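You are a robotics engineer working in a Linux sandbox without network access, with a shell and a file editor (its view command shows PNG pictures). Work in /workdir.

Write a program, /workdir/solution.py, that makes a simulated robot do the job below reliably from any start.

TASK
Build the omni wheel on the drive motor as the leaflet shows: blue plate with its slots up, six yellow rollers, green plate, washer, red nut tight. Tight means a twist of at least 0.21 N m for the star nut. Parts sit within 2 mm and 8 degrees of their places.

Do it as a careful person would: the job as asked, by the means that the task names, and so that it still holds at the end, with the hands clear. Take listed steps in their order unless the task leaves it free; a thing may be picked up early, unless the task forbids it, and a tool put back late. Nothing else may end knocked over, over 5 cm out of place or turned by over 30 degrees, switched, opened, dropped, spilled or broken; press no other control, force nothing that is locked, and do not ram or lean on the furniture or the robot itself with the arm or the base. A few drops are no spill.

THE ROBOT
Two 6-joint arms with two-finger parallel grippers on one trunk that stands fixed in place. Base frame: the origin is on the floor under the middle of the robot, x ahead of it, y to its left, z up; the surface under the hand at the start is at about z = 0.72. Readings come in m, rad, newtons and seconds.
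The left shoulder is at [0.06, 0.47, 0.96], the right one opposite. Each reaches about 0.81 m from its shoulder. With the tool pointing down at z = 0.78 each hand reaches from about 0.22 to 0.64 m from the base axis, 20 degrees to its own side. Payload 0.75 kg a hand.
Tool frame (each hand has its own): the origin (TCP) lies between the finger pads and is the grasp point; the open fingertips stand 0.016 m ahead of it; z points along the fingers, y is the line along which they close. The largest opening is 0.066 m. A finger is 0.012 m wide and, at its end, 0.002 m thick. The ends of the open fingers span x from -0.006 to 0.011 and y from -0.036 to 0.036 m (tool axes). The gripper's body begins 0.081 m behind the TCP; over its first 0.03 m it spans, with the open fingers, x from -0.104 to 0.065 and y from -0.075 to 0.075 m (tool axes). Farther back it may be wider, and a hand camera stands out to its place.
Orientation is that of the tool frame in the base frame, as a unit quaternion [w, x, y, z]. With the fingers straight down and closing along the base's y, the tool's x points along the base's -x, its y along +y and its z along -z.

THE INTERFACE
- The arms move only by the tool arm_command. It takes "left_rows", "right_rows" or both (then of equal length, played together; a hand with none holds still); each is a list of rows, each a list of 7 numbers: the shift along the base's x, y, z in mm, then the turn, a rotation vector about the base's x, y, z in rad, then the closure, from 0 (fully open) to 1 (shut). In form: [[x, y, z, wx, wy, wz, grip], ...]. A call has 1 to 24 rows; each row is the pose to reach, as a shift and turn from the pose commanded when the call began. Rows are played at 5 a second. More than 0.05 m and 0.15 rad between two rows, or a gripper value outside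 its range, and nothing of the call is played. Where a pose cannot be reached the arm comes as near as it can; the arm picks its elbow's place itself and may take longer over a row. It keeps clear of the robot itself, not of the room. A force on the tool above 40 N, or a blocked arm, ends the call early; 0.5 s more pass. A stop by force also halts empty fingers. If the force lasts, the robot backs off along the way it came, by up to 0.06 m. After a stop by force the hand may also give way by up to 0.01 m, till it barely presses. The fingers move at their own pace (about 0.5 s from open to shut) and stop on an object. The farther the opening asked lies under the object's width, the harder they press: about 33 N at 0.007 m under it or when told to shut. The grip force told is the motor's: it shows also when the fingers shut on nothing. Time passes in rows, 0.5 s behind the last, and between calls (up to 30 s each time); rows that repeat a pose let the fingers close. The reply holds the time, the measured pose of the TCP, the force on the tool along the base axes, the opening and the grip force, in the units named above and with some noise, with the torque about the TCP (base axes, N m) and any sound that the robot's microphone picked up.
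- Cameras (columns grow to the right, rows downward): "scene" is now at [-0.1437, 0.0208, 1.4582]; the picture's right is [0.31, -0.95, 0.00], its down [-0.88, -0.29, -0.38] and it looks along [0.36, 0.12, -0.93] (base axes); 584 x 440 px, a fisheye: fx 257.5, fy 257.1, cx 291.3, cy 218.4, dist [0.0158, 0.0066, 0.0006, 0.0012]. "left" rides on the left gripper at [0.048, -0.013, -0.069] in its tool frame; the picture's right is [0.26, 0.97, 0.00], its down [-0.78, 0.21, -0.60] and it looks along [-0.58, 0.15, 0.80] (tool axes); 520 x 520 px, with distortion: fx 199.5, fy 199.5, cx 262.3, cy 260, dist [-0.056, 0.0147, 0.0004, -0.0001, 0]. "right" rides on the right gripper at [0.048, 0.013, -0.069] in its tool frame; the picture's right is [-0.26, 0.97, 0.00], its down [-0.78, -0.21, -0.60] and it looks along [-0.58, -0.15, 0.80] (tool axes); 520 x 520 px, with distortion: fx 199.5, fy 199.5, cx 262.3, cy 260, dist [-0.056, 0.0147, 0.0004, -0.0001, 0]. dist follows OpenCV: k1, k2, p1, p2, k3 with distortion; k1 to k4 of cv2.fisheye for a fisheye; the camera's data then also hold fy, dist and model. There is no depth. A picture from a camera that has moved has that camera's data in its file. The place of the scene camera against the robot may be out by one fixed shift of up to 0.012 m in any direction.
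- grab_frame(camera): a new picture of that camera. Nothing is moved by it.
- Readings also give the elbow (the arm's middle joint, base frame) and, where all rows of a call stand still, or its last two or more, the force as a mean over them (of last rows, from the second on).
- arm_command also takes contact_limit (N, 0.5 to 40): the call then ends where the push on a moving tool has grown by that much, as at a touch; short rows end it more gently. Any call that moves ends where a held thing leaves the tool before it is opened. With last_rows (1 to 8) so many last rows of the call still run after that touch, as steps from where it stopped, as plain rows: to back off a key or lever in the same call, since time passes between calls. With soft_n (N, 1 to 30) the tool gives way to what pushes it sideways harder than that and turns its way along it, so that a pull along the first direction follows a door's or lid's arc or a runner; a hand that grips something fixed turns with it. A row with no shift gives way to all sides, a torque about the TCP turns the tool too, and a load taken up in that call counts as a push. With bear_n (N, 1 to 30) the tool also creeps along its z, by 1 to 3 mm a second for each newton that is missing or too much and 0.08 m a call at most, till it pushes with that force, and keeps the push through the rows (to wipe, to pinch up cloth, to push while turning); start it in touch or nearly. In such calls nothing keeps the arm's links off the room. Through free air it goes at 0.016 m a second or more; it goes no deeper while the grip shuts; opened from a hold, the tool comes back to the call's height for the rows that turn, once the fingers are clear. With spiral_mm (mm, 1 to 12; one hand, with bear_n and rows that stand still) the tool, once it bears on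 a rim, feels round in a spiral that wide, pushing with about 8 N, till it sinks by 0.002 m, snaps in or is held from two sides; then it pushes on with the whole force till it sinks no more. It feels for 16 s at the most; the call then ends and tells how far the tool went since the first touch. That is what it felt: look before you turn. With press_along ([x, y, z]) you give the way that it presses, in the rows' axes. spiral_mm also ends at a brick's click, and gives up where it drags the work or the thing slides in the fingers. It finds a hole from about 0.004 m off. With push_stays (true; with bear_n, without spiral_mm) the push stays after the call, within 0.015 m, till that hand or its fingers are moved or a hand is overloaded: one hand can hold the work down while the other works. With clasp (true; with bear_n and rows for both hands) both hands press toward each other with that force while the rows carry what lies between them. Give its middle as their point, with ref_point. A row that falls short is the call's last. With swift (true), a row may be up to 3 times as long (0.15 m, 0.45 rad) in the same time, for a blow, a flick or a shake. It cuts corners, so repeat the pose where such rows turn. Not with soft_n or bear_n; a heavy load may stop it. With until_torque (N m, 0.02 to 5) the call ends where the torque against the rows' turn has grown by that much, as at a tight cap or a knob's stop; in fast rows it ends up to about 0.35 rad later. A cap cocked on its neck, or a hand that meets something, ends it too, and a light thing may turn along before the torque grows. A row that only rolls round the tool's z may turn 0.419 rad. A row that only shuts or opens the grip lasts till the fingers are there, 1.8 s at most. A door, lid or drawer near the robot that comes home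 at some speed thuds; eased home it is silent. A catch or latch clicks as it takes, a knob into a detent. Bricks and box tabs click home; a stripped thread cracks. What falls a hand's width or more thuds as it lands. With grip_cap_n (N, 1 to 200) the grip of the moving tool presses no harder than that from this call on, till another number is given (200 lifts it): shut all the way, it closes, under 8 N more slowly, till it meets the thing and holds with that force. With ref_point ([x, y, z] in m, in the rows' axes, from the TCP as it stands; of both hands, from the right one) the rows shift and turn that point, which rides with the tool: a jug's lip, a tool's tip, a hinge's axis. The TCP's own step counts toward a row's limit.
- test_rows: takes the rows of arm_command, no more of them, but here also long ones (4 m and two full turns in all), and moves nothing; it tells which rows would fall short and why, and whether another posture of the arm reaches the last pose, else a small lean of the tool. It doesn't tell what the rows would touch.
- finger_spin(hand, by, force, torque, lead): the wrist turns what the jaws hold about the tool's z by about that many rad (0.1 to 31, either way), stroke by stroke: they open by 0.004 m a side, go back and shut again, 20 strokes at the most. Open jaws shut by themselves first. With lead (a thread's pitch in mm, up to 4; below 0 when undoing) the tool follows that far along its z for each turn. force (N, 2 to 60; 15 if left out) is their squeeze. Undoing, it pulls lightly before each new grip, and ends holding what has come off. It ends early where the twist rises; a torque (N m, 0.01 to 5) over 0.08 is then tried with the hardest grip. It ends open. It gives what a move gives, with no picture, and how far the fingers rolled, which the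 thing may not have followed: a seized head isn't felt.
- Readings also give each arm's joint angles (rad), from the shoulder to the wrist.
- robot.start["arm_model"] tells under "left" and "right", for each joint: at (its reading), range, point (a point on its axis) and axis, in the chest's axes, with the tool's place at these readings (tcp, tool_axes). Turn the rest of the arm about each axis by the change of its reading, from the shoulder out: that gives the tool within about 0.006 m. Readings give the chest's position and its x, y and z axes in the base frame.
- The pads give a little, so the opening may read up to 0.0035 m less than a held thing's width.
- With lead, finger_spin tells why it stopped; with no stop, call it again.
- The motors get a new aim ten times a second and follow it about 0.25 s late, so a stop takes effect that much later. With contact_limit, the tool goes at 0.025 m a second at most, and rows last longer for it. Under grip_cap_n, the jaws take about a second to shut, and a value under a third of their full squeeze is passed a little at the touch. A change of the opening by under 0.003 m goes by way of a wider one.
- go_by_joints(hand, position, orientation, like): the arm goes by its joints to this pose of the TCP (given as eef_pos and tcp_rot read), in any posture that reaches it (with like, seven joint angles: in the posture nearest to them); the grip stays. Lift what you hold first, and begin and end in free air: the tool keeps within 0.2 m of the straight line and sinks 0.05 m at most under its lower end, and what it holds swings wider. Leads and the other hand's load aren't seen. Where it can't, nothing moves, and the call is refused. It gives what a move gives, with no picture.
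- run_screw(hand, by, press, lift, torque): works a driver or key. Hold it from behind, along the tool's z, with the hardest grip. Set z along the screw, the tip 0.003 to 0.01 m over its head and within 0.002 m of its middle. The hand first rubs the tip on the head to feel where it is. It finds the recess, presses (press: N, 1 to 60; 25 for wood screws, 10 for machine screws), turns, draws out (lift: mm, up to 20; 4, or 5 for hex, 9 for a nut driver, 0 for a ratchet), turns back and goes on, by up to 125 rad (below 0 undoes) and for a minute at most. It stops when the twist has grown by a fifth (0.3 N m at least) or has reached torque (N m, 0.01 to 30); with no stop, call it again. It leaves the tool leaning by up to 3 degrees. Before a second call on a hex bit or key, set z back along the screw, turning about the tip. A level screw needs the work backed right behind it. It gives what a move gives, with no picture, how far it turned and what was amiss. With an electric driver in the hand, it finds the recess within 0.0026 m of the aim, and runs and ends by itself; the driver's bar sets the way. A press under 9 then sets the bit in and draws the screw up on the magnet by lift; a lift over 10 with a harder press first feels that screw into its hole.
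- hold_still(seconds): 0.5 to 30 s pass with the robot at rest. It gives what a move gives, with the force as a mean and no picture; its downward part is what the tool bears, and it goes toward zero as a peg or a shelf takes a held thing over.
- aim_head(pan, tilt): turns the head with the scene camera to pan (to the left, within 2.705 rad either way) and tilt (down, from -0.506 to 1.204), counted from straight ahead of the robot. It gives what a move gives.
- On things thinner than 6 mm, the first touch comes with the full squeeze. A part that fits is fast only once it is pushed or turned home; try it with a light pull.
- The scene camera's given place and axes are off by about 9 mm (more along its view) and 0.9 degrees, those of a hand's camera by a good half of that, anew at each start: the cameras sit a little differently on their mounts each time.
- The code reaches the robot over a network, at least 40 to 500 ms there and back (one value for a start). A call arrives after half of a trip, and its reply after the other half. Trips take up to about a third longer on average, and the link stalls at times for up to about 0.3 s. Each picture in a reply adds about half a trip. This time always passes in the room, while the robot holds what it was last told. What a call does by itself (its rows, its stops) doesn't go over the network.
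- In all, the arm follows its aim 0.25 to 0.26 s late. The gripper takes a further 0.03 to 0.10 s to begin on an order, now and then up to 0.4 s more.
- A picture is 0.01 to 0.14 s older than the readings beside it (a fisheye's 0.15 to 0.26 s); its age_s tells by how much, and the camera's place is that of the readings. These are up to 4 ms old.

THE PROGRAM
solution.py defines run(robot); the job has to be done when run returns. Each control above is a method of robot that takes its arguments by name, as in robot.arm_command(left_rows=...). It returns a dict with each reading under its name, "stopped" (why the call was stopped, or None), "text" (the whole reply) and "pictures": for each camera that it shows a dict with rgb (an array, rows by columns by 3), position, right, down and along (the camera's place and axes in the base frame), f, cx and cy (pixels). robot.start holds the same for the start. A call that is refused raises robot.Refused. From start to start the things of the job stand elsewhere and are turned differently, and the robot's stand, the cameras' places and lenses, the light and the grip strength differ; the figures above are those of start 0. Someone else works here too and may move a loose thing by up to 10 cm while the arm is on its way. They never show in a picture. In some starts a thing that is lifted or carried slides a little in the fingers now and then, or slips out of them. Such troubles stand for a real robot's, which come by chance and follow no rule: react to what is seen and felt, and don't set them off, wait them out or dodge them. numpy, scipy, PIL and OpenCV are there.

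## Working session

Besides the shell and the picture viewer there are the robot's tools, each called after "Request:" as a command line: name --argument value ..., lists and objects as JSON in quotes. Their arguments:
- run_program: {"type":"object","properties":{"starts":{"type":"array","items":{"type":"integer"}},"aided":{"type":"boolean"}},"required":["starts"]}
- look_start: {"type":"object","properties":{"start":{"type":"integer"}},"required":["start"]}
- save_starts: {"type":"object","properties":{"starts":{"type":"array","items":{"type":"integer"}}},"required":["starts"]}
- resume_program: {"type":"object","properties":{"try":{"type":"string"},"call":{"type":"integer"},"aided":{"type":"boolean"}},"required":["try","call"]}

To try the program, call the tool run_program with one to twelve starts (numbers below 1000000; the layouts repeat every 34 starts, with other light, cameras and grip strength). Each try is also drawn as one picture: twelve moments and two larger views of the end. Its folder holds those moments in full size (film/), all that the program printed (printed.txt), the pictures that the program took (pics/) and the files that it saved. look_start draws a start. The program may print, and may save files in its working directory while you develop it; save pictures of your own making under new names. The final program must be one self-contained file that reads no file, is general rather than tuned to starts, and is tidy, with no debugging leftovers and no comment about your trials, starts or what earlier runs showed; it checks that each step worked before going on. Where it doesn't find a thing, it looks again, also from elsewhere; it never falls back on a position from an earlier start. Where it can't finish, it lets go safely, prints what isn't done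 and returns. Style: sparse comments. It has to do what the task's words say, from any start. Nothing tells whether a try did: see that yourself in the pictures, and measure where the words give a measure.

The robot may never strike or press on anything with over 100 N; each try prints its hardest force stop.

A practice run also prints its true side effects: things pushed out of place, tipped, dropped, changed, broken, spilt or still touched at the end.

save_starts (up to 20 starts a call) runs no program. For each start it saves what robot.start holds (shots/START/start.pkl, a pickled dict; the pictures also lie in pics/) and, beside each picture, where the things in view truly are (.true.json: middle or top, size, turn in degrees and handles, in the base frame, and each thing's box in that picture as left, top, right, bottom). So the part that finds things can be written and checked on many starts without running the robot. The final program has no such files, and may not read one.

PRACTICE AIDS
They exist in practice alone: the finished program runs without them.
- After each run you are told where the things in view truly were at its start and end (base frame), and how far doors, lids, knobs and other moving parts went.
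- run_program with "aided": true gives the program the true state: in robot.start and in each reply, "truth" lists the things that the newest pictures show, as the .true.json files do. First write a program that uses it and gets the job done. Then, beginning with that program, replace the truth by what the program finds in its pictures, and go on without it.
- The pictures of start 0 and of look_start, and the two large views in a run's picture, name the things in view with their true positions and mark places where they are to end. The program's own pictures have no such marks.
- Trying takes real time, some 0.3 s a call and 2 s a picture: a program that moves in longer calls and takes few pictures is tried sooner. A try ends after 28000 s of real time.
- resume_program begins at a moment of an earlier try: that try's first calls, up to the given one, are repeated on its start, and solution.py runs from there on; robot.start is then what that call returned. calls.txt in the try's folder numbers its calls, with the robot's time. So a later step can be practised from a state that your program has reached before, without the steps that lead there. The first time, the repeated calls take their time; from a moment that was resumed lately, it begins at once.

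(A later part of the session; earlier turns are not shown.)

```bash
cd /workdir && sed -n 1870,2160p solution.py
```

```text
    def taking(self, arm, thing, grip, wheel=False):
        """The strain of a grip on a thing, and the best pose of the tool for it in the thing's frame."""
        obstacles = self.obstacles(thing) + [(WHEEL, self.room())] * wheel
        if grip is PINCH:
            room, T, self.pinches[arm, thing] = pinch(arm, thing.T, obstacles, HOVER, self.pinches.get((arm, thing)))
            return (14 - room / MM, inv(thing.T) @ T) if room > -3 * MM else (np.inf, None)
        ways = [twin @ grip.T for twin in thing.kind.twins]
        strain, i = easiest(arm, [thing.T @ T for T in ways], Hand(grip.opening), obstacles, HOVER, 52 * DEG, True)
        return strain + grip.strain, None if i is None else ways[i]

    def best_take(self, thing, wheel=False):
        """The least strain with which a thing can be taken, and the arm and the grip for it."""
        def ways(grips):
            return [(self.taking(arm, thing, grip, wheel)[0] + self.dislike(arm, grip, thing.T[:3, 3]), arm, grip)
                    for arm in self.arms for grip in grips]

        found = ways(thing.kind.grips)
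        if thing.kind is ROLLER and not wheel and min(way[0] for way in found) > 14:
            self.pinches = {key: start for key, start in self.pinches.items() if key[1] is not thing}
            found += ways([PINCH])
        return min(found, key=lambda way: way[0])

    def placing(self, arm, seat, grip, held):
        """The same for setting down a part on which the tool has the pose held; gives the part's turn.

        A roller may go in a little tilted, which lengthens the reach."""
        hand, obstacles, best = Hand(grip.width + 5 * MM), self.obstacles(seat.base), (np.inf, None)
        for tilt in (0, 4, -4, 8, -8) if seat.base and seat.kind is ROLLER else (0,):
            if best[0] > abs(tilt) + 2:
                twins = [pose(R=ry(tilt * DEG)) @ twin for twin in seat.twins]
                strain, i = easiest(arm, [seat.tool(twin @ held) for twin in twins], hand, obstacles, seat.hover)
                if strain + abs(tilt) < best[0]:
                    best = (strain + abs(tilt), twins[i])
        return best

    def has_room(self, arm, T, opening, touched):
        """Whether the hand can come down to the pose T, touching no more than one thing."""
        return easiest(arm, [T], Hand(opening), self.obstacles(touched), HOVER, 60 * DEG)[0] < np.inf

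    def dislike(self, arm, grip, p):
        """Extra strain for what has gone wrong at that place before."""
        return sum(1.5 + 3 * (g is grip) for a, g, at in self.setbacks if a is arm and np.linalg.norm(at - p) < 0.015)

    def choose(self, things, seats):
        """The arm, thing, grip and seat to go on with."""
        kind = things[0].kind
        best = np.full((len(things), len(seats)), 1e3)
        ways = {}
        for arm in self.arms:
            for grip in kind.grips:
                take = [self.taking(arm, t, grip)[0] + self.dislike(arm, grip, t.T[:3, 3]) for t in things]
                if min(take) == np.inf:
                    continue
                put = [self.placing(arm, seat, grip, grip.T)[0] if grip.final else np.inf for seat in seats]
                strain = np.add.outer(take, np.minimum(put, RELAY)) + 0.3 * (arm is not self.active)
                ways.update({(i, j): (arm, things[i], grip, seats[j]) for i, j in np.argwhere(strain < best)})
                best = np.minimum(best, strain)
        pairs = [pair for pair in zip(*linear_sum_assignment(best)) if pair in ways]
        if not pairs:
            for thing in things:
                strain, arm, grip = self.best_take(thing)
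                if strain < np.inf:
                    return arm, thing, grip, seats[0]
            for thing in things:
                self.lose(thing)
            raise Trouble(f"the {kind.name} is out of reach")

        def urgency(pair):
            arm, thing, _, seat = ways[pair]
            far = np.linalg.norm(seat.place()[:3, 3] - arm.true.shoulder)
            return self.aloft(thing), best[pair] < RELAY, arm is self.active, far

        return ways[max(pairs, key=urgency)]

    def free_spots(self, kind, arms):
        """Bare places on the table with room for a part, those handiest for the arms first."""
        X, free = bare_table(self.head_view, self.room())
        for p, radius in [(t.T[:3, 3], t.kind.radius) for t in self.gauge.things if not t.holder] + self.blocked:
            free = np.minimum(free, np.linalg.norm((X - p)[:, :2], axis=1) - radius)
        free = np.minimum(free, STAND.depth(apply(inv(self.leaflet()), X))) - kind.radius
        cost = sum(np.maximum(np.linalg.norm((X - arm.true.shoulder)[:, :2], axis=1), 0.53) for arm in arms)
        cost = np.where((free > 0.004) & on_table(self.room(), X, 0.045), cost - 4 * np.minimum(free, 0.025), np.inf)
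        while cost.min() < np.inf:
            p = X[cost.argmin()]
            cost[np.linalg.norm(X - p, axis=1) < 0.03] = np.inf
            yield p

    def stopover(self, arm, seats):
        """A place on the table for the part in the hand, from which it can be taken to one of the seats."""
        kind = arm.held.kind
        onward = [(min([np.inf] + [self.placing(other, seat, grip, grip.T)[0] for seat in seats]), other, grip)
                  for other in self.arms for grip in kind.grips if grip.final]
        onward = sorted((way for way in onward if way[0] < np.inf), key=lambda way: way[0])
        best = (np.inf, None, None)
        # A part that has swung round in the fingers may have to be set down on its edge.
        for turns in (kind.turns[::2], kind.tumbles):
            for n, p in enumerate(islice(self.free_spots(kind, [arm] + [way[1] for way in onward[:1]]), 60)):
                for R in rot(turns):
                    tilt = np.hypot(*R[:2, 2])
                    up = kind.rest + kind.radius * tilt
                    seat = Seat(kind, None, pose(p + up * UP, R), (9, 3, -1.5), 6, -up / MM)
                    put, twin = self.placing(arm, seat, arm.grip, inv(arm.held.T))
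                    put += 6 * tilt
                    total = put + (RELAY if onward else 0)
                    for strain, other, grip in onward:
                        if put + strain + 1 < min(total, best[0]):
                            lying = Thing(kind, pose(p + kind.rest * UP, rz(heading(R[:, 0]))))
                            total = min(total, put + strain + self.taking(other, lying, grip, not self.seats)[0])
                    best = min(best, (total, seat, twin), key=lambda b: b[0])
                if best[0] < 5 + 0.6 * n:
                    break
            if best[1]:
                return best[1:]
        raise Hopeless(f"there is no place to set the {kind.name} down")

    # ------------------------------------------------------------ handling

    def close_in(self, arm, thing, grip, choice):
        """Brings the open fingers around a thing; choice() gives the tool's pose in its frame."""
        arm.jaws(grip.opening)
        for looks in range(5):
            way = choice()
            if way is None:
                raise Trouble(f"the {thing.kind.name} can't be gripped that way")
            above = shifted(thing.T @ way, HOVER * UP)
            if np.abs(gap(arm.tool(), above) / np.repeat([0.005, 0.2], 3)).max() > 1 or arm.adrift:
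                self.travel(arm, arm.angles(above))
                self.gauge.loosen(thing, [1.5, 1.5, 2.5, 20, 20, 30])
            elif looks:
                break
            self.look_for(arm, thing)
        chosen = thing.T

        def aim(up):
            T = thing.T if grip.final else pose(thing.T[:3, 3], chosen[:3, :3])
            return shifted(T @ way, (up + self.trim[arm, thing.kind, grip.final]) * UP)

        # A finger that came down on a roller's end would tip it up.
        if grip is BY_ENDS and self.has_room(arm, aim(2 * MM), 34 * MM, thing):
            arm.jaws(34 * MM)
        within = 3.5 if grip is PINCH else 1 if grip.final else 1.6
        arm.land(lambda: aim(2 * MM), TIP, grip.depth / MM + 2, lambda: self.look_for(arm, thing), within * MM)
        arm.jaws(grip.opening)
        # The washer is so low that the fingers had better touch what it lies on than pass over it.
        arm.slide(apply(aim(-2.5 * MM * (thing.kind is WASHER)), TIP), TIP, 0.1, False)

    def squeeze(self, arm, kind, grip):
        arm.jaws(0)
        if not -5 * MM < arm.opening - grip.width < 2 * MM:
            # Too wide a grip has met something lower down, too narrow a one has passed over the part.
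            case = arm, kind, grip.final
            self.trim[case] = np.clip(self.trim[case] + np.sign(arm.opening - grip.width) * MM, -1.5 * MM, 2 * MM)
            arm.jaws(max(grip.opening, arm.opening + 10 * MM))
            raise Trouble(f"the grip on the {kind.name} failed")

    def fetch(self, arm, thing, grip):
        self.setbacks.append((arm, grip, thing.T[:3, 3]))
        self.close_in(arm, thing, grip, lambda: self.taking(arm, thing, grip)[1])
        self.squeeze(arm, thing.kind, grip)
        self.setbacks.pop()
        self.drop(thing)
        thing.T = inv(arm.tool()) @ thing.T
        thing.T[1, 3] = 0
        thing.holder, arm.held, arm.grip = arm, thing, grip
        self.gauge.expect(thing, [1, 0.4, 1, 30, 60, 30])
        arm.glide(shifted(arm.tool(), HOVER * UP), free=False)
        self.look_down(arm)

    def look_for(self, arm, thing):
        if not self.gauge.track(self.picture(arm), thing):
            self.lose(thing)
            raise Trouble(f"the {thing.kind.name} is no longer where it was")
        self.gauge.level(thing)

    def look_down(self, arm, seat=None):
        """Measures the part in the hand and what it is to go on."""
        view = self.picture(arm)
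        if not self.gauge.track(view, arm.held) and (seat is None or seat.base):
            raise Trouble(f"the {arm.held.kind.name} can't be made out in the hand")
        if seat and seat.base:
            self.gauge.measure(view, self.motor, 0.45)
            self.review_base(view, seat)

    def lower(self, arm, seat, twin):
        """Takes the part in the hand down to its seat."""
        thing, planned = arm.held, arm.held.T
        # The pictures tell least along the line of sight, so further tries vary the aim that way.
        sight = unit((seat.tool(twin @ inv(thing.T)) @ self.gauge.lens[arm.name])[:3, 2] * [1, 1, 0])
        vary = (0, 1.2, -1.2, 0, 2.2, -2.2)[seat.tries % 6] * MM * sight

        def aim(up):
            return shifted(seat.tool(twin @ inv(thing.T), up), vary)

        def height(up):
            return up + thing.place()[2, 3] - apply(aim(up), thing.T[:3, 3])[2]

        def astray():
            return seat.base and np.linalg.norm((thing.place()[:3, 3] - apply(aim(0), thing.T[:3, 3]))[:2]) > 5 * MM

        def look():
            self.look_down(arm, seat)
            turned = np.linalg.norm(gap(planned, thing.T)[3:]) > 0.15
            if turned and not self.has_room(arm, aim(0), arm.opening, seat.base):
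                raise Trouble(f"the {thing.kind.name} has turned in the fingers")

        self.travel(arm, arm.angles(aim(seat.hover)))
        look()
        seat.tries += 1
        arm.land(lambda: aim(seat.stages[0]), thing.T[:3, 3], 8, look, (0.65 if seat.base else 2) * MM)
        for up in seat.stages[1:]:
            enough = max(up + 2.5 * MM, seat.slack) if up > seat.stages[-1] else seat.slack
            level = max(up, 0)
            for push in range(3):
                arm.slide(apply(aim(up), thing.T[:3, 3]), thing.T[:3, 3], 0.2, False)
                if seat.base and not astray() and height(level) > (enough if push else max(enough, up + 3.5 * MM)):
                    arm.wiggle()
                if height(level) < enough or astray() or (push and height(level) > up + 3.5 * MM):
                    break
            if height(level) > enough or astray():
                arm.relax()
                raise Trouble(f"the {thing.kind.name} doesn't go down")
        if seat.base and thing.kind is WASHER:
            # A washer that has met the shaft's tip may have swung round and passed beside it.
            if not self.gauge.track(self.picture(arm), thing) or thing.place()[2, 2] < np.cos(0.3):
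                raise Trouble("the washer has turned in the fingers")

    def let_go(self, arm, seat):
        """Releases the part in the hand and rises; says whether it is then seen about there."""
        thing = arm.held
        arm.jaws(arm.grip.width + 5 * MM)
        thing.T, thing.holder, arm.held = thing.place(), None, None
        if seat.base:
            thing.T = pose(np.r_[thing.T[:2, 3], seat.place()[2, 3]], rz(heading(thing.T[:3, 0])))
        self.gauge.tie(thing, seat.base or self.motor, [1, 1, 2, 30, 30, 40])
        self.loose.append(thing)
        arm.glide(shifted(arm.tool(), seat.hover * UP), free=False)
        arm.jaws(arm.WIDE)
        view = self.picture(arm)
        self.review_base(view, seat)
        return self.gauge.track(view, thing)

    def review_base(self, view, seat):
        """Measures the blue plate anew, which has some play on the shaft."""
        if seat.base and seat.kind is ROLLER:
            self.gauge.track(view, seat.base)
        elif seat.base and seat.kind is GREEN:
            self.gauge.loosen(seat.base, [0.3, 0.3, 0.1, 5, 5, 20])
            self.gauge.measure(view, seat.base, 0.5)

    def set_aside(self, arm, seats):
        thing = arm.held
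        seat, twin = self.stopover(arm, seats)
        self.blocked.append((seat.T[:3, 3], 0.0))
        self.lower(arm, seat, twin)
        self.blocked.pop()
        if not self.let_go(arm, seat):
            self.lose(thing)

    def enter(self, thing, seats):
        """Counts a part as built if it sits on one of the seats."""
        for seat in seats:
            if seat.part is None and np.linalg.norm((seat.place() - thing.T)[:3, 3]) < 0.012 and seat.holds(thing):
                seat.part = thing
                self.loose.remove(thing)
                return True
        return False

    def put(self, arm, seat, twin):
        thing = arm.held
        self.lower(arm, seat, twin)
        seen = self.let_go(arm, seat)
        for swing in (0.8, -0.8):
            if seen and self.enter(thing, [seat]):
                return
            self.gauge.loosen(thing, [1, 1, 2, 40, 40, 40])
            view = self.look_at_wheel(swing)
            self.review_base(view, seat)
            seen |= self.gauge.track(view, thing)
            # A roller among others may show too little of its outline, but it was felt to go in.
            seen |= thing.kind is ROLLER and swing < 0 and bool(self.gauge.shows(view, thing))
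        if not seen:
            self.lose(thing)
        if not (seen and self.enter(thing, [seat])):
            raise Trouble(f"the {thing.kind.name} doesn't sit right")

    def check_rollers(self, closely):
        """Makes sure that all rollers still lie in their slots, or that each lies right."""
        doubts = {seat: 0 for seat in self.seats if seat.kind is ROLLER}
        for swing in (0.7, -0.7, 0):
            if doubts:
                view = self.look_at_wheel(swing)
```

Request:
run_program --starts '[170,171,172,173,174,175,176,177,178,179,180,181]'

```text
start 170: the program ran to its end; ended at 751 s after 442 calls; force stops 0; side effects: none; picture: runs/035_start170/film.png
truly, at the start (base frame, m): slotted plate middle [0.392, -0.138, 0.742], turned -71.0 degrees; wheel roller middle [0.278, 0.31, 0.73], turned -59.0 degrees; wheel roller middle [0.281, 0.178, 0.73], turned 8.0 degrees; wheel roller middle [0.286, 0.05, 0.73], turned -111.0 degrees; wheel roller middle [0.364, 0.063, 0.73], turned -4.0 degrees; wheel roller middle [0.332, 0.163, 0.739], turned 121.0 degrees; wheel roller middle [0.417, 0.139, 0.73], turned 88.0 degrees; cover plate middle [0.558, -0.147, 0.728], turned 31.0 degrees; thick washer middle [0.406, -0.222, 0.741], turned -81.0 degrees; star nut middle [0.355, -0.014, 0.732], turned 143.0 degrees; plate holder middle [0.397, -0.167, 0.731], turned -81.0 degrees; roller holder middle [0.355, 0.2, 0.726], turned -90.0 degrees; wheel leaflet middle [0.543, 0.301, 0.853], turned -90.0 degrees
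truly, at the end (base frame, m): cover plate middle [0.45, 0.015, 0.818], turned 29.0 degrees; star nut middle [0.355, -0.014, 0.732], turned 143.0 degrees; wheel leaflet middle [0.543, 0.301, 0.853], turned -90.0 degrees; roller holder middle [0.356, 0.198, 0.726], turned -89.0 degrees; plate holder middle [0.398, -0.167, 0.731], turned -79.0 degrees
Giving up: no washer is to be seen.
Not done: washer, nut, tightening.

start 171: the program ran to its end; ended at 527 s after 230 calls; force stops 0; side effects: none; picture: runs/035_start171/film.png
truly, at the start (base frame, m): slotted plate middle [0.479, -0.117, 0.742], turned -75.0 degrees; wheel roller middle [0.561, 0.024, 0.733], turned -175.0 degrees; wheel roller middle [0.434, 0.333, 0.73], turned 33.0 degrees; wheel roller middle [0.625, -0.077, 0.73], turned -155.0 degrees; wheel roller middle [0.391, 0.048, 0.73], turned 55.0 degrees; wheel roller middle [0.323, 0.166, 0.73], turned -111.0 degrees; wheel roller middle [0.393, -0.07, 0.73], turned -128.0 degrees; cover plate middle [0.611, -0.207, 0.728], turned -79.0 degrees; thick washer middle [0.487, -0.202, 0.741], turned -85.0 degrees; star nut middle [0.388, -0.199, 0.732], turned 152.0 degrees; plate holder middle [0.482, -0.147, 0.731], turned -85.0 degrees; roller holder middle [0.405, 0.2, 0.726], turned -90.0 degrees
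truly, at the end (base frame, m): slotted plate middle [0.479, -0.117, 0.742], turned -75.0 degrees; wheel roller middle [0.562, 0.036, 0.731], turned -174.0 degrees; wheel roller middle [0.625, -0.077, 0.73], turned -155.0 degrees; wheel roller middle [0.323, 0.166, 0.73], turned -111.0 degrees; wheel roller middle [0.393, -0.07, 0.73], turned -128.0 degrees; cover plate middle [0.611, -0.207, 0.728], turned -79.0 degrees; thick washer middle [0.487, -0.202, 0.741], turned -85.0 degrees; star nut middle [0.388, -0.199, 0.732], turned 152.0 degrees; wheel leaflet middle [0.588, 0.308, 0.853], turned -93.0 degrees; roller holder middle [0.405, 0.2, 0.726], turned -90.0 degrees
Giving up: the arm is held up.
Not done: blue plate, rollers, green plate, washer, nut, tightening.

start 172: the program ran to its end; ended at 1004 s after 596 calls; force stops 0; side effects: none; picture: runs/035_start172/film.png
truly, at the start (base frame, m): slotted plate middle [0.347, -0.093, 0.742], turned -73.0 degrees; wheel roller middle [0.364, 0.006, 0.73], turned -43.0 degrees; wheel roller middle [0.3, 0.033, 0.73], turned 82.0 degrees; wheel roller middle [0.547, -0.019, 0.73], turned 22.0 degrees; wheel roller middle [0.295, 0.124, 0.73], turned -109.0 degrees; wheel roller middle [0.359, 0.087, 0.73], turned 155.0 degrees; wheel roller middle [0.557, -0.065, 0.73], turned 2.0 degrees; cover plate middle [0.478, -0.158, 0.728], turned -73.0 degrees; thick washer middle [0.357, -0.177, 0.741], turned -83.0 degrees; star nut middle [0.608, -0.035, 0.732], turned -98.0 degrees; plate holder middle [0.35, -0.123, 0.731], turned -83.0 degrees; roller holder middle [0.355, 0.25, 0.726], turned -90.0 degrees; wheel leaflet middle [0.541, 0.355, 0.853], turned -90.0 degrees
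truly, at the end (base frame, m): slotted plate middle [0.45, 0.065, 0.805], turned -153.0 degrees; wheel roller middle [0.419, 0.05, 0.807], turned 116.0 degrees; wheel roller middle [0.448, 0.032, 0.807], turned -3.0 degrees; wheel roller middle [0.452, 0.099, 0.807], turned -4.0 degrees; wheel roller middle [0.422, 0.084, 0.807], turned -124.0 degrees; wheel roller middle [0.481, 0.08, 0.807], turned -64.0 degrees; cover plate middle [0.45, 0.065, 0.818], turned -94.0 degrees; thick washer middle [0.45, 0.066, 0.828], turned -142.0 degrees; star nut middle [0.45, 0.065, 0.843], turned -115.0 degrees; wheel leaflet middle [0.541, 0.355, 0.853], turned -90.0 degrees; roller holder middle [0.355, 0.25, 0.726], turned -90.0 degrees; plate holder middle [0.35, -0.123, 0.731], turned -83.0 degrees
The wheel is built and its nut is tight.

start 173: the program ran to its end; ended at 1184 s after 635 calls; force stops 0; side effects: none; picture: runs/035_start173/film.png
truly, at the start (base frame, m): slotted plate middle [0.39, 0.073, 0.742], turned -92.0 degrees; wheel roller middle [0.291, 0.371, 0.73], turned 54.0 degrees; wheel roller middle [0.56, 0.239, 0.73], turned 180.0 degrees; wheel roller middle [0.489, 0.289, 0.738], turned 111.0 degrees; wheel roller middle [0.368, 0.335, 0.73], turned -64.0 degrees; wheel roller middle [0.348, 0.264, 0.73], turned 40.0 degrees; wheel roller middle [0.312, 0.207, 0.73], turned 126.0 degrees; cover plate middle [0.561, 0.139, 0.728], turned -68.0 degrees; thick washer middle [0.373, -0.01, 0.741], turned -102.0 degrees; star nut middle [0.365, 0.187, 0.732], turned 157.0 degrees; plate holder middle [0.384, 0.044, 0.731], turned -102.0 degrees; roller holder middle [0.355, 0.45, 0.726], turned -90.0 degrees; wheel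 leaflet middle [0.535, 0.559, 0.853], turned -92.0 degrees
truly, at the end (base frame, m): slotted plate middle [0.45, 0.265, 0.805], turned -31.0 degrees; wheel roller middle [0.479, 0.281, 0.807], turned -61.0 degrees; wheel roller middle [0.478, 0.248, 0.807], turned 59.0 degrees; wheel roller middle [0.42, 0.283, 0.807], turned 58.0 degrees; wheel roller middle [0.449, 0.231, 0.807], turned -1.0 degrees; wheel roller middle [0.451, 0.299, 0.807], turned -1.0 degrees; wheel roller middle [0.42, 0.249, 0.807], turned -61.0 degrees; cover plate middle [0.45, 0.265, 0.818], turned -32.0 degrees; thick washer middle [0.45, 0.265, 0.828], turned -13.0 degrees; star nut middle [0.45, 0.265, 0.843], turned 137.0 degrees; roller holder middle [0.355, 0.45, 0.726], turned -90.0 degrees; wheel leaflet middle [0.535, 0.559, 0.853], turned -92.0 degrees
The wheel is built and its nut is tight.

start 174: the program ran to its end; ended at 1023 s after 567 calls; force stops 0; side effects: none; picture: runs/035_start174/film.png
truly, at the start (base frame, m): slotted plate middle [0.319, -0.248, 0.742], turned -86.0 degrees; wheel roller middle [0.313, 0.237, 0.73], turned 76.0 degrees; wheel roller middle [0.241, 0.028, 0.73], turned -81.0 degrees; wheel roller middle [0.364, 0.063, 0.73], turned 22.0 degrees; wheel roller middle [0.247, -0.125, 0.73], turned 118.0 degrees; wheel roller middle [0.306, -0.102, 0.73], turned -75.0 degrees; wheel roller middle [0.264, 0.161, 0.73], turned 24.0 degrees; cover plate middle [0.499, -0.44, 0.728], turned 71.0 degrees; thick washer middle [0.31, -0.333, 0.741], turned -96.0 degrees; star nut middle [0.421, -0.349, 0.732], turned 172.0 degrees; plate holder middle [0.316, -0.278, 0.731], turned -96.0 degrees; roller holder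 middle [0.297, 0.05, 0.726], turned -83.0 degrees; wheel leaflet middle [0.491, 0.155, 0.853], turned -90.0 degrees
truly, at the end (base frame, m): slotted plate middle [0.4, -0.135, 0.805], turned -150.0 degrees; wheel roller middle [0.4, -0.169, 0.807], turned 0.0 degrees; wheel roller middle [0.43, -0.152, 0.807], turned -120.0 degrees; wheel roller middle [0.371, -0.118, 0.807], turned -120.0 degrees; wheel roller middle [0.371, -0.151, 0.807], turned -60.0 degrees; wheel roller middle [0.43, -0.118, 0.807], turned -60.0 degrees; wheel roller middle [0.4, -0.101, 0.807], turned 180.0 degrees; cover plate middle [0.4, -0.135, 0.818], turned -30.0 degrees; thick washer middle [0.4, -0.134, 0.828], turned 53.0 degrees; star nut middle [0.4, -0.135, 0.843], turned 80.0 degrees; plate holder middle [0.316, -0.278, 0.731], turned -96.0 degrees; folded orange t-shirt middle [0.15, 0.763, 0.772], turned -90.0 degrees; folded orange t-shirt middle [0.15, 0.758, 0.751], turned -89.0 degrees; folded orange t-shirt middle [0.15, 0.763, 0.73], turned -91.0 degrees; wheel leaflet middle [0.491, 0.155, 0.853], turned -90.0 degrees
The wheel is built and its nut is tight.

start 175: the program ran to its end; ended at 1113 s after 669 calls; force stops 0; side effects: none; picture: runs/035_start175/film.png
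truly, at the start (base frame, m): slotted plate middle [0.426, -0.153, 0.742], turned -101.0 degrees; wheel roller middle [0.419, -0.011, 0.73], turned -112.0 degrees; wheel roller middle [0.352, 0.008, 0.73], turned 110.0 degrees; wheel roller middle [0.382, 0.328, 0.73], turned -121.0 degrees; wheel roller middle [0.321, 0.193, 0.73], turned 63.0 degrees; wheel roller middle [0.353, 0.069, 0.73], turned -79.0 degrees; wheel roller middle [0.405, 0.044, 0.73], turned 77.0 degrees; cover plate middle [0.597, -0.193, 0.728], turned 73.0 degrees; thick washer middle [0.395, -0.232, 0.741], turned -111.0 degrees; star nut middle [0.602, -0.02, 0.732], turned -172.0 degrees; roller holder middle [0.405, 0.2, 0.726], turned -90.0 degrees; plate holder middle [0.415, -0.18, 0.731], turned -111.0 degrees; wheel leaflet middle [0.591, 0.308, 0.853], turned -89.0 degrees
truly, at the end (base frame, m): slotted plate middle [0.5, 0.015, 0.805], turned -147.0 degrees; wheel roller middle [0.529, 0.034, 0.807], turned -57.0 degrees; wheel roller middle [0.471, -0.003, 0.807], turned -58.0 degrees; wheel roller middle [0.502, -0.019, 0.807], turned 2.0 degrees; wheel roller middle [0.47, 0.031, 0.807], turned 63.0 degrees; wheel roller middle [0.498, 0.049, 0.807], turned 3.0 degrees; cover plate middle [0.5, 0.015, 0.818], turned 93.0 degrees; thick washer middle [0.5, 0.015, 0.828], turned -23.0 degrees; star nut middle [0.5, 0.015, 0.843], turned -120.0 degrees; wheel leaflet middle [0.591, 0.308, 0.853], turned -89.0 degrees; roller holder middle [0.405, 0.2, 0.726], turned -90.0 degrees; plate holder middle [0.414, -0.181, 0.731], turned -111.0 degrees
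The wheel is built and its nut is tight.

start 176: the program ran to its end; ended at 854 s after 488 calls; force stops 0; side effects: none; picture: runs/035_start176/film.png
truly, at the start (base frame, m): slotted plate middle [0.41, -0.066, 0.742], turned -71.0 degrees; wheel roller middle [0.32, 0.396, 0.73], turned 41.0 degrees; wheel roller middle [0.382, 0.136, 0.73], turned 63.0 degrees; wheel roller middle [0.269, 0.316, 0.73], turned -85.0 degrees; wheel roller middle [0.332, 0.094, 0.73], turned -177.0 degrees; wheel roller middle [0.352, 0.051, 0.73], turned 164.0 degrees; wheel roller middle [0.282, 0.23, 0.73], turned -113.0 degrees; cover plate middle [0.543, -0.146, 0.728], turned -3.0 degrees; thick washer middle [0.424, -0.15, 0.741], turned -81.0 degrees; star nut middle [0.367, -0.254, 0.732], turned -50.0 degrees; wheel leaflet middle [0.531, 0.358, 0.853], turned -92.0 degrees; roller holder middle [0.355, 0.25, 0.726], turned -90.0 degrees; plate holder middle [0.415, -0.095, 0.731], turned -81.0 degrees
truly, at the end (base frame, m): slotted plate middle [0.45, 0.065, 0.805], turned -30.0 degrees; wheel roller middle [0.421, 0.048, 0.807], turned -60.0 degrees; wheel roller middle [0.479, 0.048, 0.807], turned -120.0 degrees; wheel roller middle [0.45, 0.031, 0.807], turned 0.0 degrees; wheel roller middle [0.421, 0.082, 0.807], turned -120.0 degrees; wheel roller middle [0.45, 0.099, 0.807], turned 180.0 degrees; cover plate middle [0.45, 0.065, 0.818], turned -30.0 degrees; thick washer middle [0.449, 0.065, 0.828], turned 5.0 degrees; star nut middle [0.45, 0.065, 0.843], turned 31.0 degrees; wheel leaflet middle [0.531, 0.358, 0.853], turned -92.0 degrees; roller holder middle [0.355, 0.25, 0.726], turned -90.0 degrees
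The wheel is built and its nut is tight.

start 177: the program ran to its end; ended at 1094 s after 575 calls; force stops 0; side effects: none; picture: runs/035_start177/film.png
truly, at the start (base frame, m): slotted plate middle [0.35, -0.165, 0.742], turned -85.0 degrees; wheel roller middle [0.313, 0.287, 0.73], turned 0.0 degrees; wheel roller middle [0.361, 0.325, 0.73], turned -92.0 degrees; wheel roller middle [0.585, -0.022, 0.73], turned 13.0 degrees; wheel roller middle [0.291, 0.04, 0.73], turned 99.0 degrees; wheel roller middle [0.57, -0.074, 0.73], turned 137.0 degrees; wheel roller middle [0.532, -0.148, 0.73], turned -66.0 degrees; cover plate middle [0.501, -0.385, 0.728], turned 63.0 degrees; thick washer middle [0.343, -0.249, 0.741], turned -95.0 degrees; star nut middle [0.311, -0.338, 0.732], turned -5.0 degrees; roller holder middle [0.355, 0.15, 0.726], turned -90.0 degrees; plate holder middle [0.347, -0.194, 0.731], turned -95.0 degrees; wheel leaflet middle [0.541, 0.255, 0.853], turned -90.0 degrees
truly, at the end (base frame, m): slotted plate middle [0.45, -0.035, 0.805], turned 24.0 degrees; wheel roller middle [0.478, -0.054, 0.807], turned -125.0 degrees; wheel roller middle [0.453, -0.001, 0.807], turned -6.0 degrees; wheel roller middle [0.422, -0.015, 0.807], turned -124.0 degrees; wheel roller middle [0.447, -0.069, 0.807], turned -5.0 degrees; wheel roller middle [0.481, -0.021, 0.807], turned -66.0 degrees; cover plate middle [0.45, -0.035, 0.818], turned 25.0 degrees; thick washer middle [0.45, -0.034, 0.828], turned 98.0 degrees; star nut middle [0.45, -0.035, 0.843], turned 165.0 degrees; wheel leaflet middle [0.541, 0.255, 0.853], turned -90.0 degrees; plate holder middle [0.347, -0.195, 0.731], turned -95.0 degrees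; roller holder middle [0.355, 0.15, 0.726], turned -90.0 degrees
The wheel is built and its nut is tight.

start 178: the program ran to its end; ended at 973 s after 628 calls; force stops 0; side effects: none; picture: runs/035_start178/film.png
truly, at the start (base frame, m): slotted plate middle [0.414, -0.247, 0.742], turned -86.0 degrees; wheel roller middle [0.431, 0.286, 0.73], turned -42.0 degrees; wheel roller middle [0.426, 0.153, 0.739], turned -115.0 degrees; wheel roller middle [0.485, -0.126, 0.738], turned 65.0 degrees; wheel roller middle [0.367, 0.226, 0.73], turned -48.0 degrees; wheel roller middle [0.378, -0.074, 0.73], turned 128.0 degrees; wheel roller middle [0.376, -0.002, 0.73], turned -158.0 degrees; cover plate middle [0.633, -0.206, 0.728], turned 2.0 degrees; thick washer middle [0.405, -0.331, 0.741], turned -96.0 degrees; star nut middle [0.514, -0.288, 0.732], turned 89.0 degrees; roller holder middle [0.4, 0.109, 0.726], turned -95.0 degrees; wheel leaflet middle [0.59, 0.219, 0.853], turned -90.0 degrees; plate holder middle [0.411, -0.276, 0.731], turned -96.0 degrees
truly, at the end (base frame, m): slotted plate middle [0.5, -0.085, 0.805], turned -151.0 degrees; wheel roller middle [0.471, -0.068, 0.807], turned 59.0 degrees; wheel roller middle [0.529, -0.102, 0.807], turned 59.0 degrees; wheel roller middle [0.53, -0.068, 0.807], turned 119.0 degrees; wheel roller middle [0.5, -0.051, 0.807], turned 179.0 degrees; wheel roller middle [0.47, -0.102, 0.807], turned 119.0 degrees; cover plate middle [0.5, -0.085, 0.818], turned -30.0 degrees; thick washer middle [0.5, -0.085, 0.828], turned 85.0 degrees; star nut middle [0.5, -0.085, 0.843], turned 80.0 degrees; plate holder middle [0.411, -0.276, 0.731], turned -96.0 degrees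; folded orange t-shirt middle [0.249, 0.813, 0.772], turned -90.0 degrees; folded orange t-shirt middle [0.25, 0.808, 0.751], turned -89.0 degrees; folded orange t-shirt middle [0.25, 0.814, 0.73], turned -91.0 degrees; wheel leaflet middle [0.59, 0.219, 0.853], turned -90.0 degrees
The wheel is built and its nut is tight.

start 179: the program ran to its end; ended at 1164 s after 702 calls; force stops 0; side effects: none; picture: runs/035_start179/film.png
truly, at the start (base frame, m): slotted plate middle [0.433, 0.01, 0.742], turned -76.0 degrees; wheel roller middle [0.277, 0.455, 0.73], turned 71.0 degrees; wheel roller middle [0.349, -0.031, 0.73], turned 81.0 degrees; wheel roller middle [0.397, 0.507, 0.73], turned -25.0 degrees; wheel roller middle [0.29, 0.174, 0.73], turned 99.0 degrees; wheel roller middle [0.362, 0.166, 0.73], turned -169.0 degrees; wheel roller middle [0.544, 0.16, 0.73], turned 56.0 degrees; cover plate middle [0.554, -0.115, 0.728], turned 85.0 degrees; thick washer middle [0.439, -0.074, 0.741], turned -86.0 degrees; star nut middle [0.325, 0.1, 0.732], turned 18.0 degrees; roller holder middle [0.355, 0.35, 0.726], turned -90.0 degrees; wheel leaflet middle [0.539, 0.446, 0.853], turned -92.0 degrees; plate holder middle [0.435, -0.02, 0.731], turned -86.0 degrees
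truly, at the end (base frame, m): slotted plate middle [0.45, 0.165, 0.805], turned 31.0 degrees; wheel roller middle [0.45, 0.131, 0.807], turned 1.0 degrees; wheel roller middle [0.48, 0.149, 0.807], turned -119.0 degrees; wheel roller middle [0.421, 0.147, 0.807], turned 122.0 degrees; wheel roller middle [0.45, 0.199, 0.807], turned -179.0 degrees; wheel roller middle [0.42, 0.182, 0.807], turned 62.0 degrees; cover plate middle [0.45, 0.165, 0.818], turned 150.0 degrees; thick washer middle [0.45, 0.165, 0.828], turned 4.0 degrees; star nut middle [0.45, 0.165, 0.843], turned -75.0 degrees; roller holder middle [0.355, 0.35, 0.726], turned -90.0 degrees; wheel leaflet middle [0.539, 0.446, 0.853], turned -92.0 degrees
The wheel is built and its nut is tight.

start 180: the program ran to its end; ended at 813 s after 491 calls; force stops 0; side effects: none; picture: runs/035_start180/film.png
truly, at the start (base frame, m): slotted plate middle [0.404, -0.184, 0.742], turned -67.0 degrees; wheel roller middle [0.31, 0.026, 0.73], turned 84.0 degrees; wheel roller middle [0.374, -0.053, 0.731], turned -154.0 degrees; wheel roller middle [0.377, 0.125, 0.739], turned -152.0 degrees; wheel roller middle [0.365, 0.307, 0.73], turned -124.0 degrees; wheel roller middle [0.295, 0.209, 0.73], turned 84.0 degrees; wheel roller middle [0.364, -0.014, 0.73], turned -172.0 degrees; cover plate middle [0.561, -0.302, 0.728], turned -148.0 degrees; thick washer middle [0.424, -0.266, 0.741], turned -77.0 degrees; star nut middle [0.584, -0.187, 0.732], turned -79.0 degrees; roller holder middle [0.383, 0.14, 0.726], turned -91.0 degrees; plate holder middle [0.411, -0.213, 0.731], turned -77.0 degrees; wheel leaflet middle [0.541, 0.255, 0.853], turned -90.0 degrees
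truly, at the end (base frame, m): slotted plate middle [0.45, -0.035, 0.805], turned 28.0 degrees; wheel roller middle [0.421, -0.051, 0.807], turned 118.0 degrees; wheel roller middle [0.449, -0.069, 0.807], turned -2.0 degrees; wheel roller middle [0.421, -0.018, 0.807], turned 58.0 degrees; wheel roller middle [0.48, -0.053, 0.807], turned 59.0 degrees; wheel roller middle [0.451, -0.001, 0.807], turned -1.0 degrees; wheel roller middle [0.48, -0.019, 0.807], turned 117.0 degrees; cover plate middle [0.45, -0.035, 0.818], turned -32.0 degrees; thick washer middle [0.45, -0.035, 0.828], turned 160.0 degrees; star nut middle [0.45, -0.035, 0.843], turned -2.0 degrees; wheel leaflet middle [0.541, 0.255, 0.853], turned -90.0 degrees; plate holder middle [0.411, -0.213, 0.731], turned -77.0 degrees; roller holder middle [0.383, 0.141, 0.726], turned -91.0 degrees
The wheel is built and its nut is tight.

start 181: the program ran to its end; ended at 1092 s after 632 calls; force stops 0; side effects: none; picture: runs/035_start181/film.png
truly, at the start (base frame, m): slotted plate middle [0.372, -0.16, 0.742], turned -81.0 degrees; wheel roller middle [0.538, -0.1, 0.73], turned 24.0 degrees; wheel roller middle [0.371, -0.085, 0.731], turned 120.0 degrees; wheel roller middle [0.4, 0.093, 0.73], turned 33.0 degrees; wheel roller middle [0.34, 0.352, 0.73], turned -81.0 degrees; wheel roller middle [0.599, -0.047, 0.73], turned -60.0 degrees; wheel roller middle [0.313, 0.018, 0.731], turned 3.0 degrees; cover plate middle [0.542, -0.242, 0.728], turned 171.0 degrees; thick washer middle [0.37, -0.245, 0.741], turned -91.0 degrees; star nut middle [0.299, -0.043, 0.732], turned -118.0 degrees; roller holder middle [0.315, 0.17, 0.726], turned -89.0 degrees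; plate holder middle [0.371, -0.19, 0.731], turned -91.0 degrees; wheel leaflet middle [0.539, 0.253, 0.853], turned -92.0 degrees
truly, at the end (base frame, m): slotted plate middle [0.45, -0.035, 0.805], turned -152.0 degrees; wheel roller middle [0.452, -0.002, 0.807], turned -2.0 degrees; wheel roller middle [0.42, -0.051, 0.807], turned -63.0 degrees; wheel roller middle [0.422, -0.017, 0.807], turned -122.0 degrees; wheel roller middle [0.479, -0.054, 0.807], turned 57.0 degrees; wheel roller middle [0.448, -0.069, 0.807], turned 178.0 degrees; cover plate middle [0.45, -0.035, 0.818], turned -152.0 degrees; thick washer middle [0.451, -0.035, 0.828], turned 101.0 degrees; star nut middle [0.45, -0.035, 0.843], turned 134.0 degrees; wheel leaflet middle [0.539, 0.253, 0.853], turned -92.0 degrees; plate holder middle [0.371, -0.19, 0.731], turned -91.0 degrees; roller holder middle [0.315, 0.17, 0.726], turned -89.0 degrees
The wheel is built and its nut is tight.
```

```bash
cd /workdir && cat > dev/sheet.py <<'EOF'
import sys, glob, re, numpy as np, cv2
d, a, b = sys.argv[1], int(sys.argv[2]), int(sys.argv[3])
size = int(sys.argv[4]) if len(sys.argv) > 4 else 260
cols = int(sys.argv[5]) if len(sys.argv) > 5 else 6
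out = sys.argv[6] if len(sys.argv) > 6 else 'tmp/a.png'
num = lambda p: int(p.split('/')[-1].split('_')[0])
pics = [p for p in sorted(glob.glob(f'runs/{d}/pics/*.png'), key=num) if a <= num(p) <= b]
tiles = []
for p in pics:
    t = cv2.resize(cv2.imread(p), (size, size), interpolation=cv2.INTER_AREA)
    cv2.putText(t, p.split('/')[-1][:-4], (4, 16), 0, 0.5, (0, 255, 255), 2); tiles.append(t)
while len(tiles) % cols: tiles.append(np.zeros_like(tiles[0]))
cv2.imwrite(out, np.vstack([np.hstack(tiles[i:i + cols]) for i in range(0, len(tiles), cols)]))
print(len(pics))
EOF
ls runs/035_start170/pics | grep png | tr '\n' ' ' | sed 's/.png//g'; echo; echo; ls runs/035_start171/pics | grep png | tr '\n' ' ' | sed 's/.png//g'
```

```text
000_left 000_right 000_scene 007_scene 009_left 012_left 015_left 019_right 022_right 025_right 028_right 033_left 037_right 041_right 045_right 052_right 055_right 058_right 069_right 073_left 076_left 080_left 084_left 092_left 096_left 100_left 110_left 115_left 119_left 127_left 131_left 134_left 142_left 145_left 154_left 157_left 162_left 165_left 173_left 175_left 178_left 187_left 190_left 194_left 197_left 201_left 209_left 213_left 216_left 223_left 232_left 236_left 241_left 244_left 248_left 256_left 258_left 261_left 271_left 275_left 280_left 287_left 290_left 293_left 301_left 309_left 311_left 316_right 319_right 326_right 334_right 336_right 339_right 351_right 355_right 358_right 365_right 372_right 375_right 384_right 386_right 389_right 402_right 405_right 408_right 413_right 416_right 426_right 429_right 431_right 433_right 436_left 439_left 442_right 444_right 446_right 448_right 451_left 453_left 455_left 458_left 460_left 462_left 465_right 467_right 471_left 473_left 476_right 478_right 480_right 482_right 485_left 488_left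 490_left 

000_left 000_right 000_scene 007_scene 009_left 012_left 015_left 019_right 022_right 025_right 028_right 032_left 039_right 043_right 057_left 061_left 072_right 074_right 087_left 089_left 091_left 094_left 105_right 109_right 116_right 120_right 133_left 136_left 143_left 145_left 149_left 159_right 161_right 163_right 166_right 169_right 180_left 183_left 194_right 196_right 198_right 201_right 209_right 212_right 222_left 224_left 226_left 229_left 239_right 241_right 244_right 255_left 258_left 261_left 
```

```bash
cd /workdir && python3 dev/sheet.py 035_start170 400 445 320 4 tmp/a.png; python3 dev/sheet.py 035_start171 30 170 260 6 tmp/b.png; awk '$1>=352 && $1<=392' runs/035_start170/calls.txt | tr '\n' ';'
```

```text
13
25
352 565.2 s arm_command;353 566.5 s arm_command;354 567.6 s hold_still;355 569.5 s arm_command;356 571.0 s arm_command;357 571.1 s grab_frame;358 572.7 s hold_still;359 574.2 s arm_command;360 574.3 s grab_frame;361 576.5 s arm_command;362 577.7 s arm_command;363 577.9 s grab_frame;364 579.5 s hold_still;365 581.0 s arm_command;366 587.3 s arm_command;367 592.5 s arm_command;368 592.7 s grab_frame;369 595.7 s arm_command;370 596.9 s arm_command;371 597.1 s grab_frame;372 598.6 s arm_command;373 599.7 s arm_command;374 600.9 s arm_command;375 602.2 s arm_command;376 603.4 s arm_command;377 605.5 s arm_command;378 607.4 s arm_command;379 608.6 s arm_command;380 608.8 s grab_frame;381 610.1 s hold_still;382 615.0 s arm_command;383 615.1 s grab_frame;384 618.2 s arm_command;385 618.4 s grab_frame;386 621.0 s arm_command;387 621.1 s grab_frame;388 626.0 s arm_command;389 630.0 s arm_command;390 630.2 s grab_frame;391 633.4 s arm_command;392 633.5 s grab_frame;
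```

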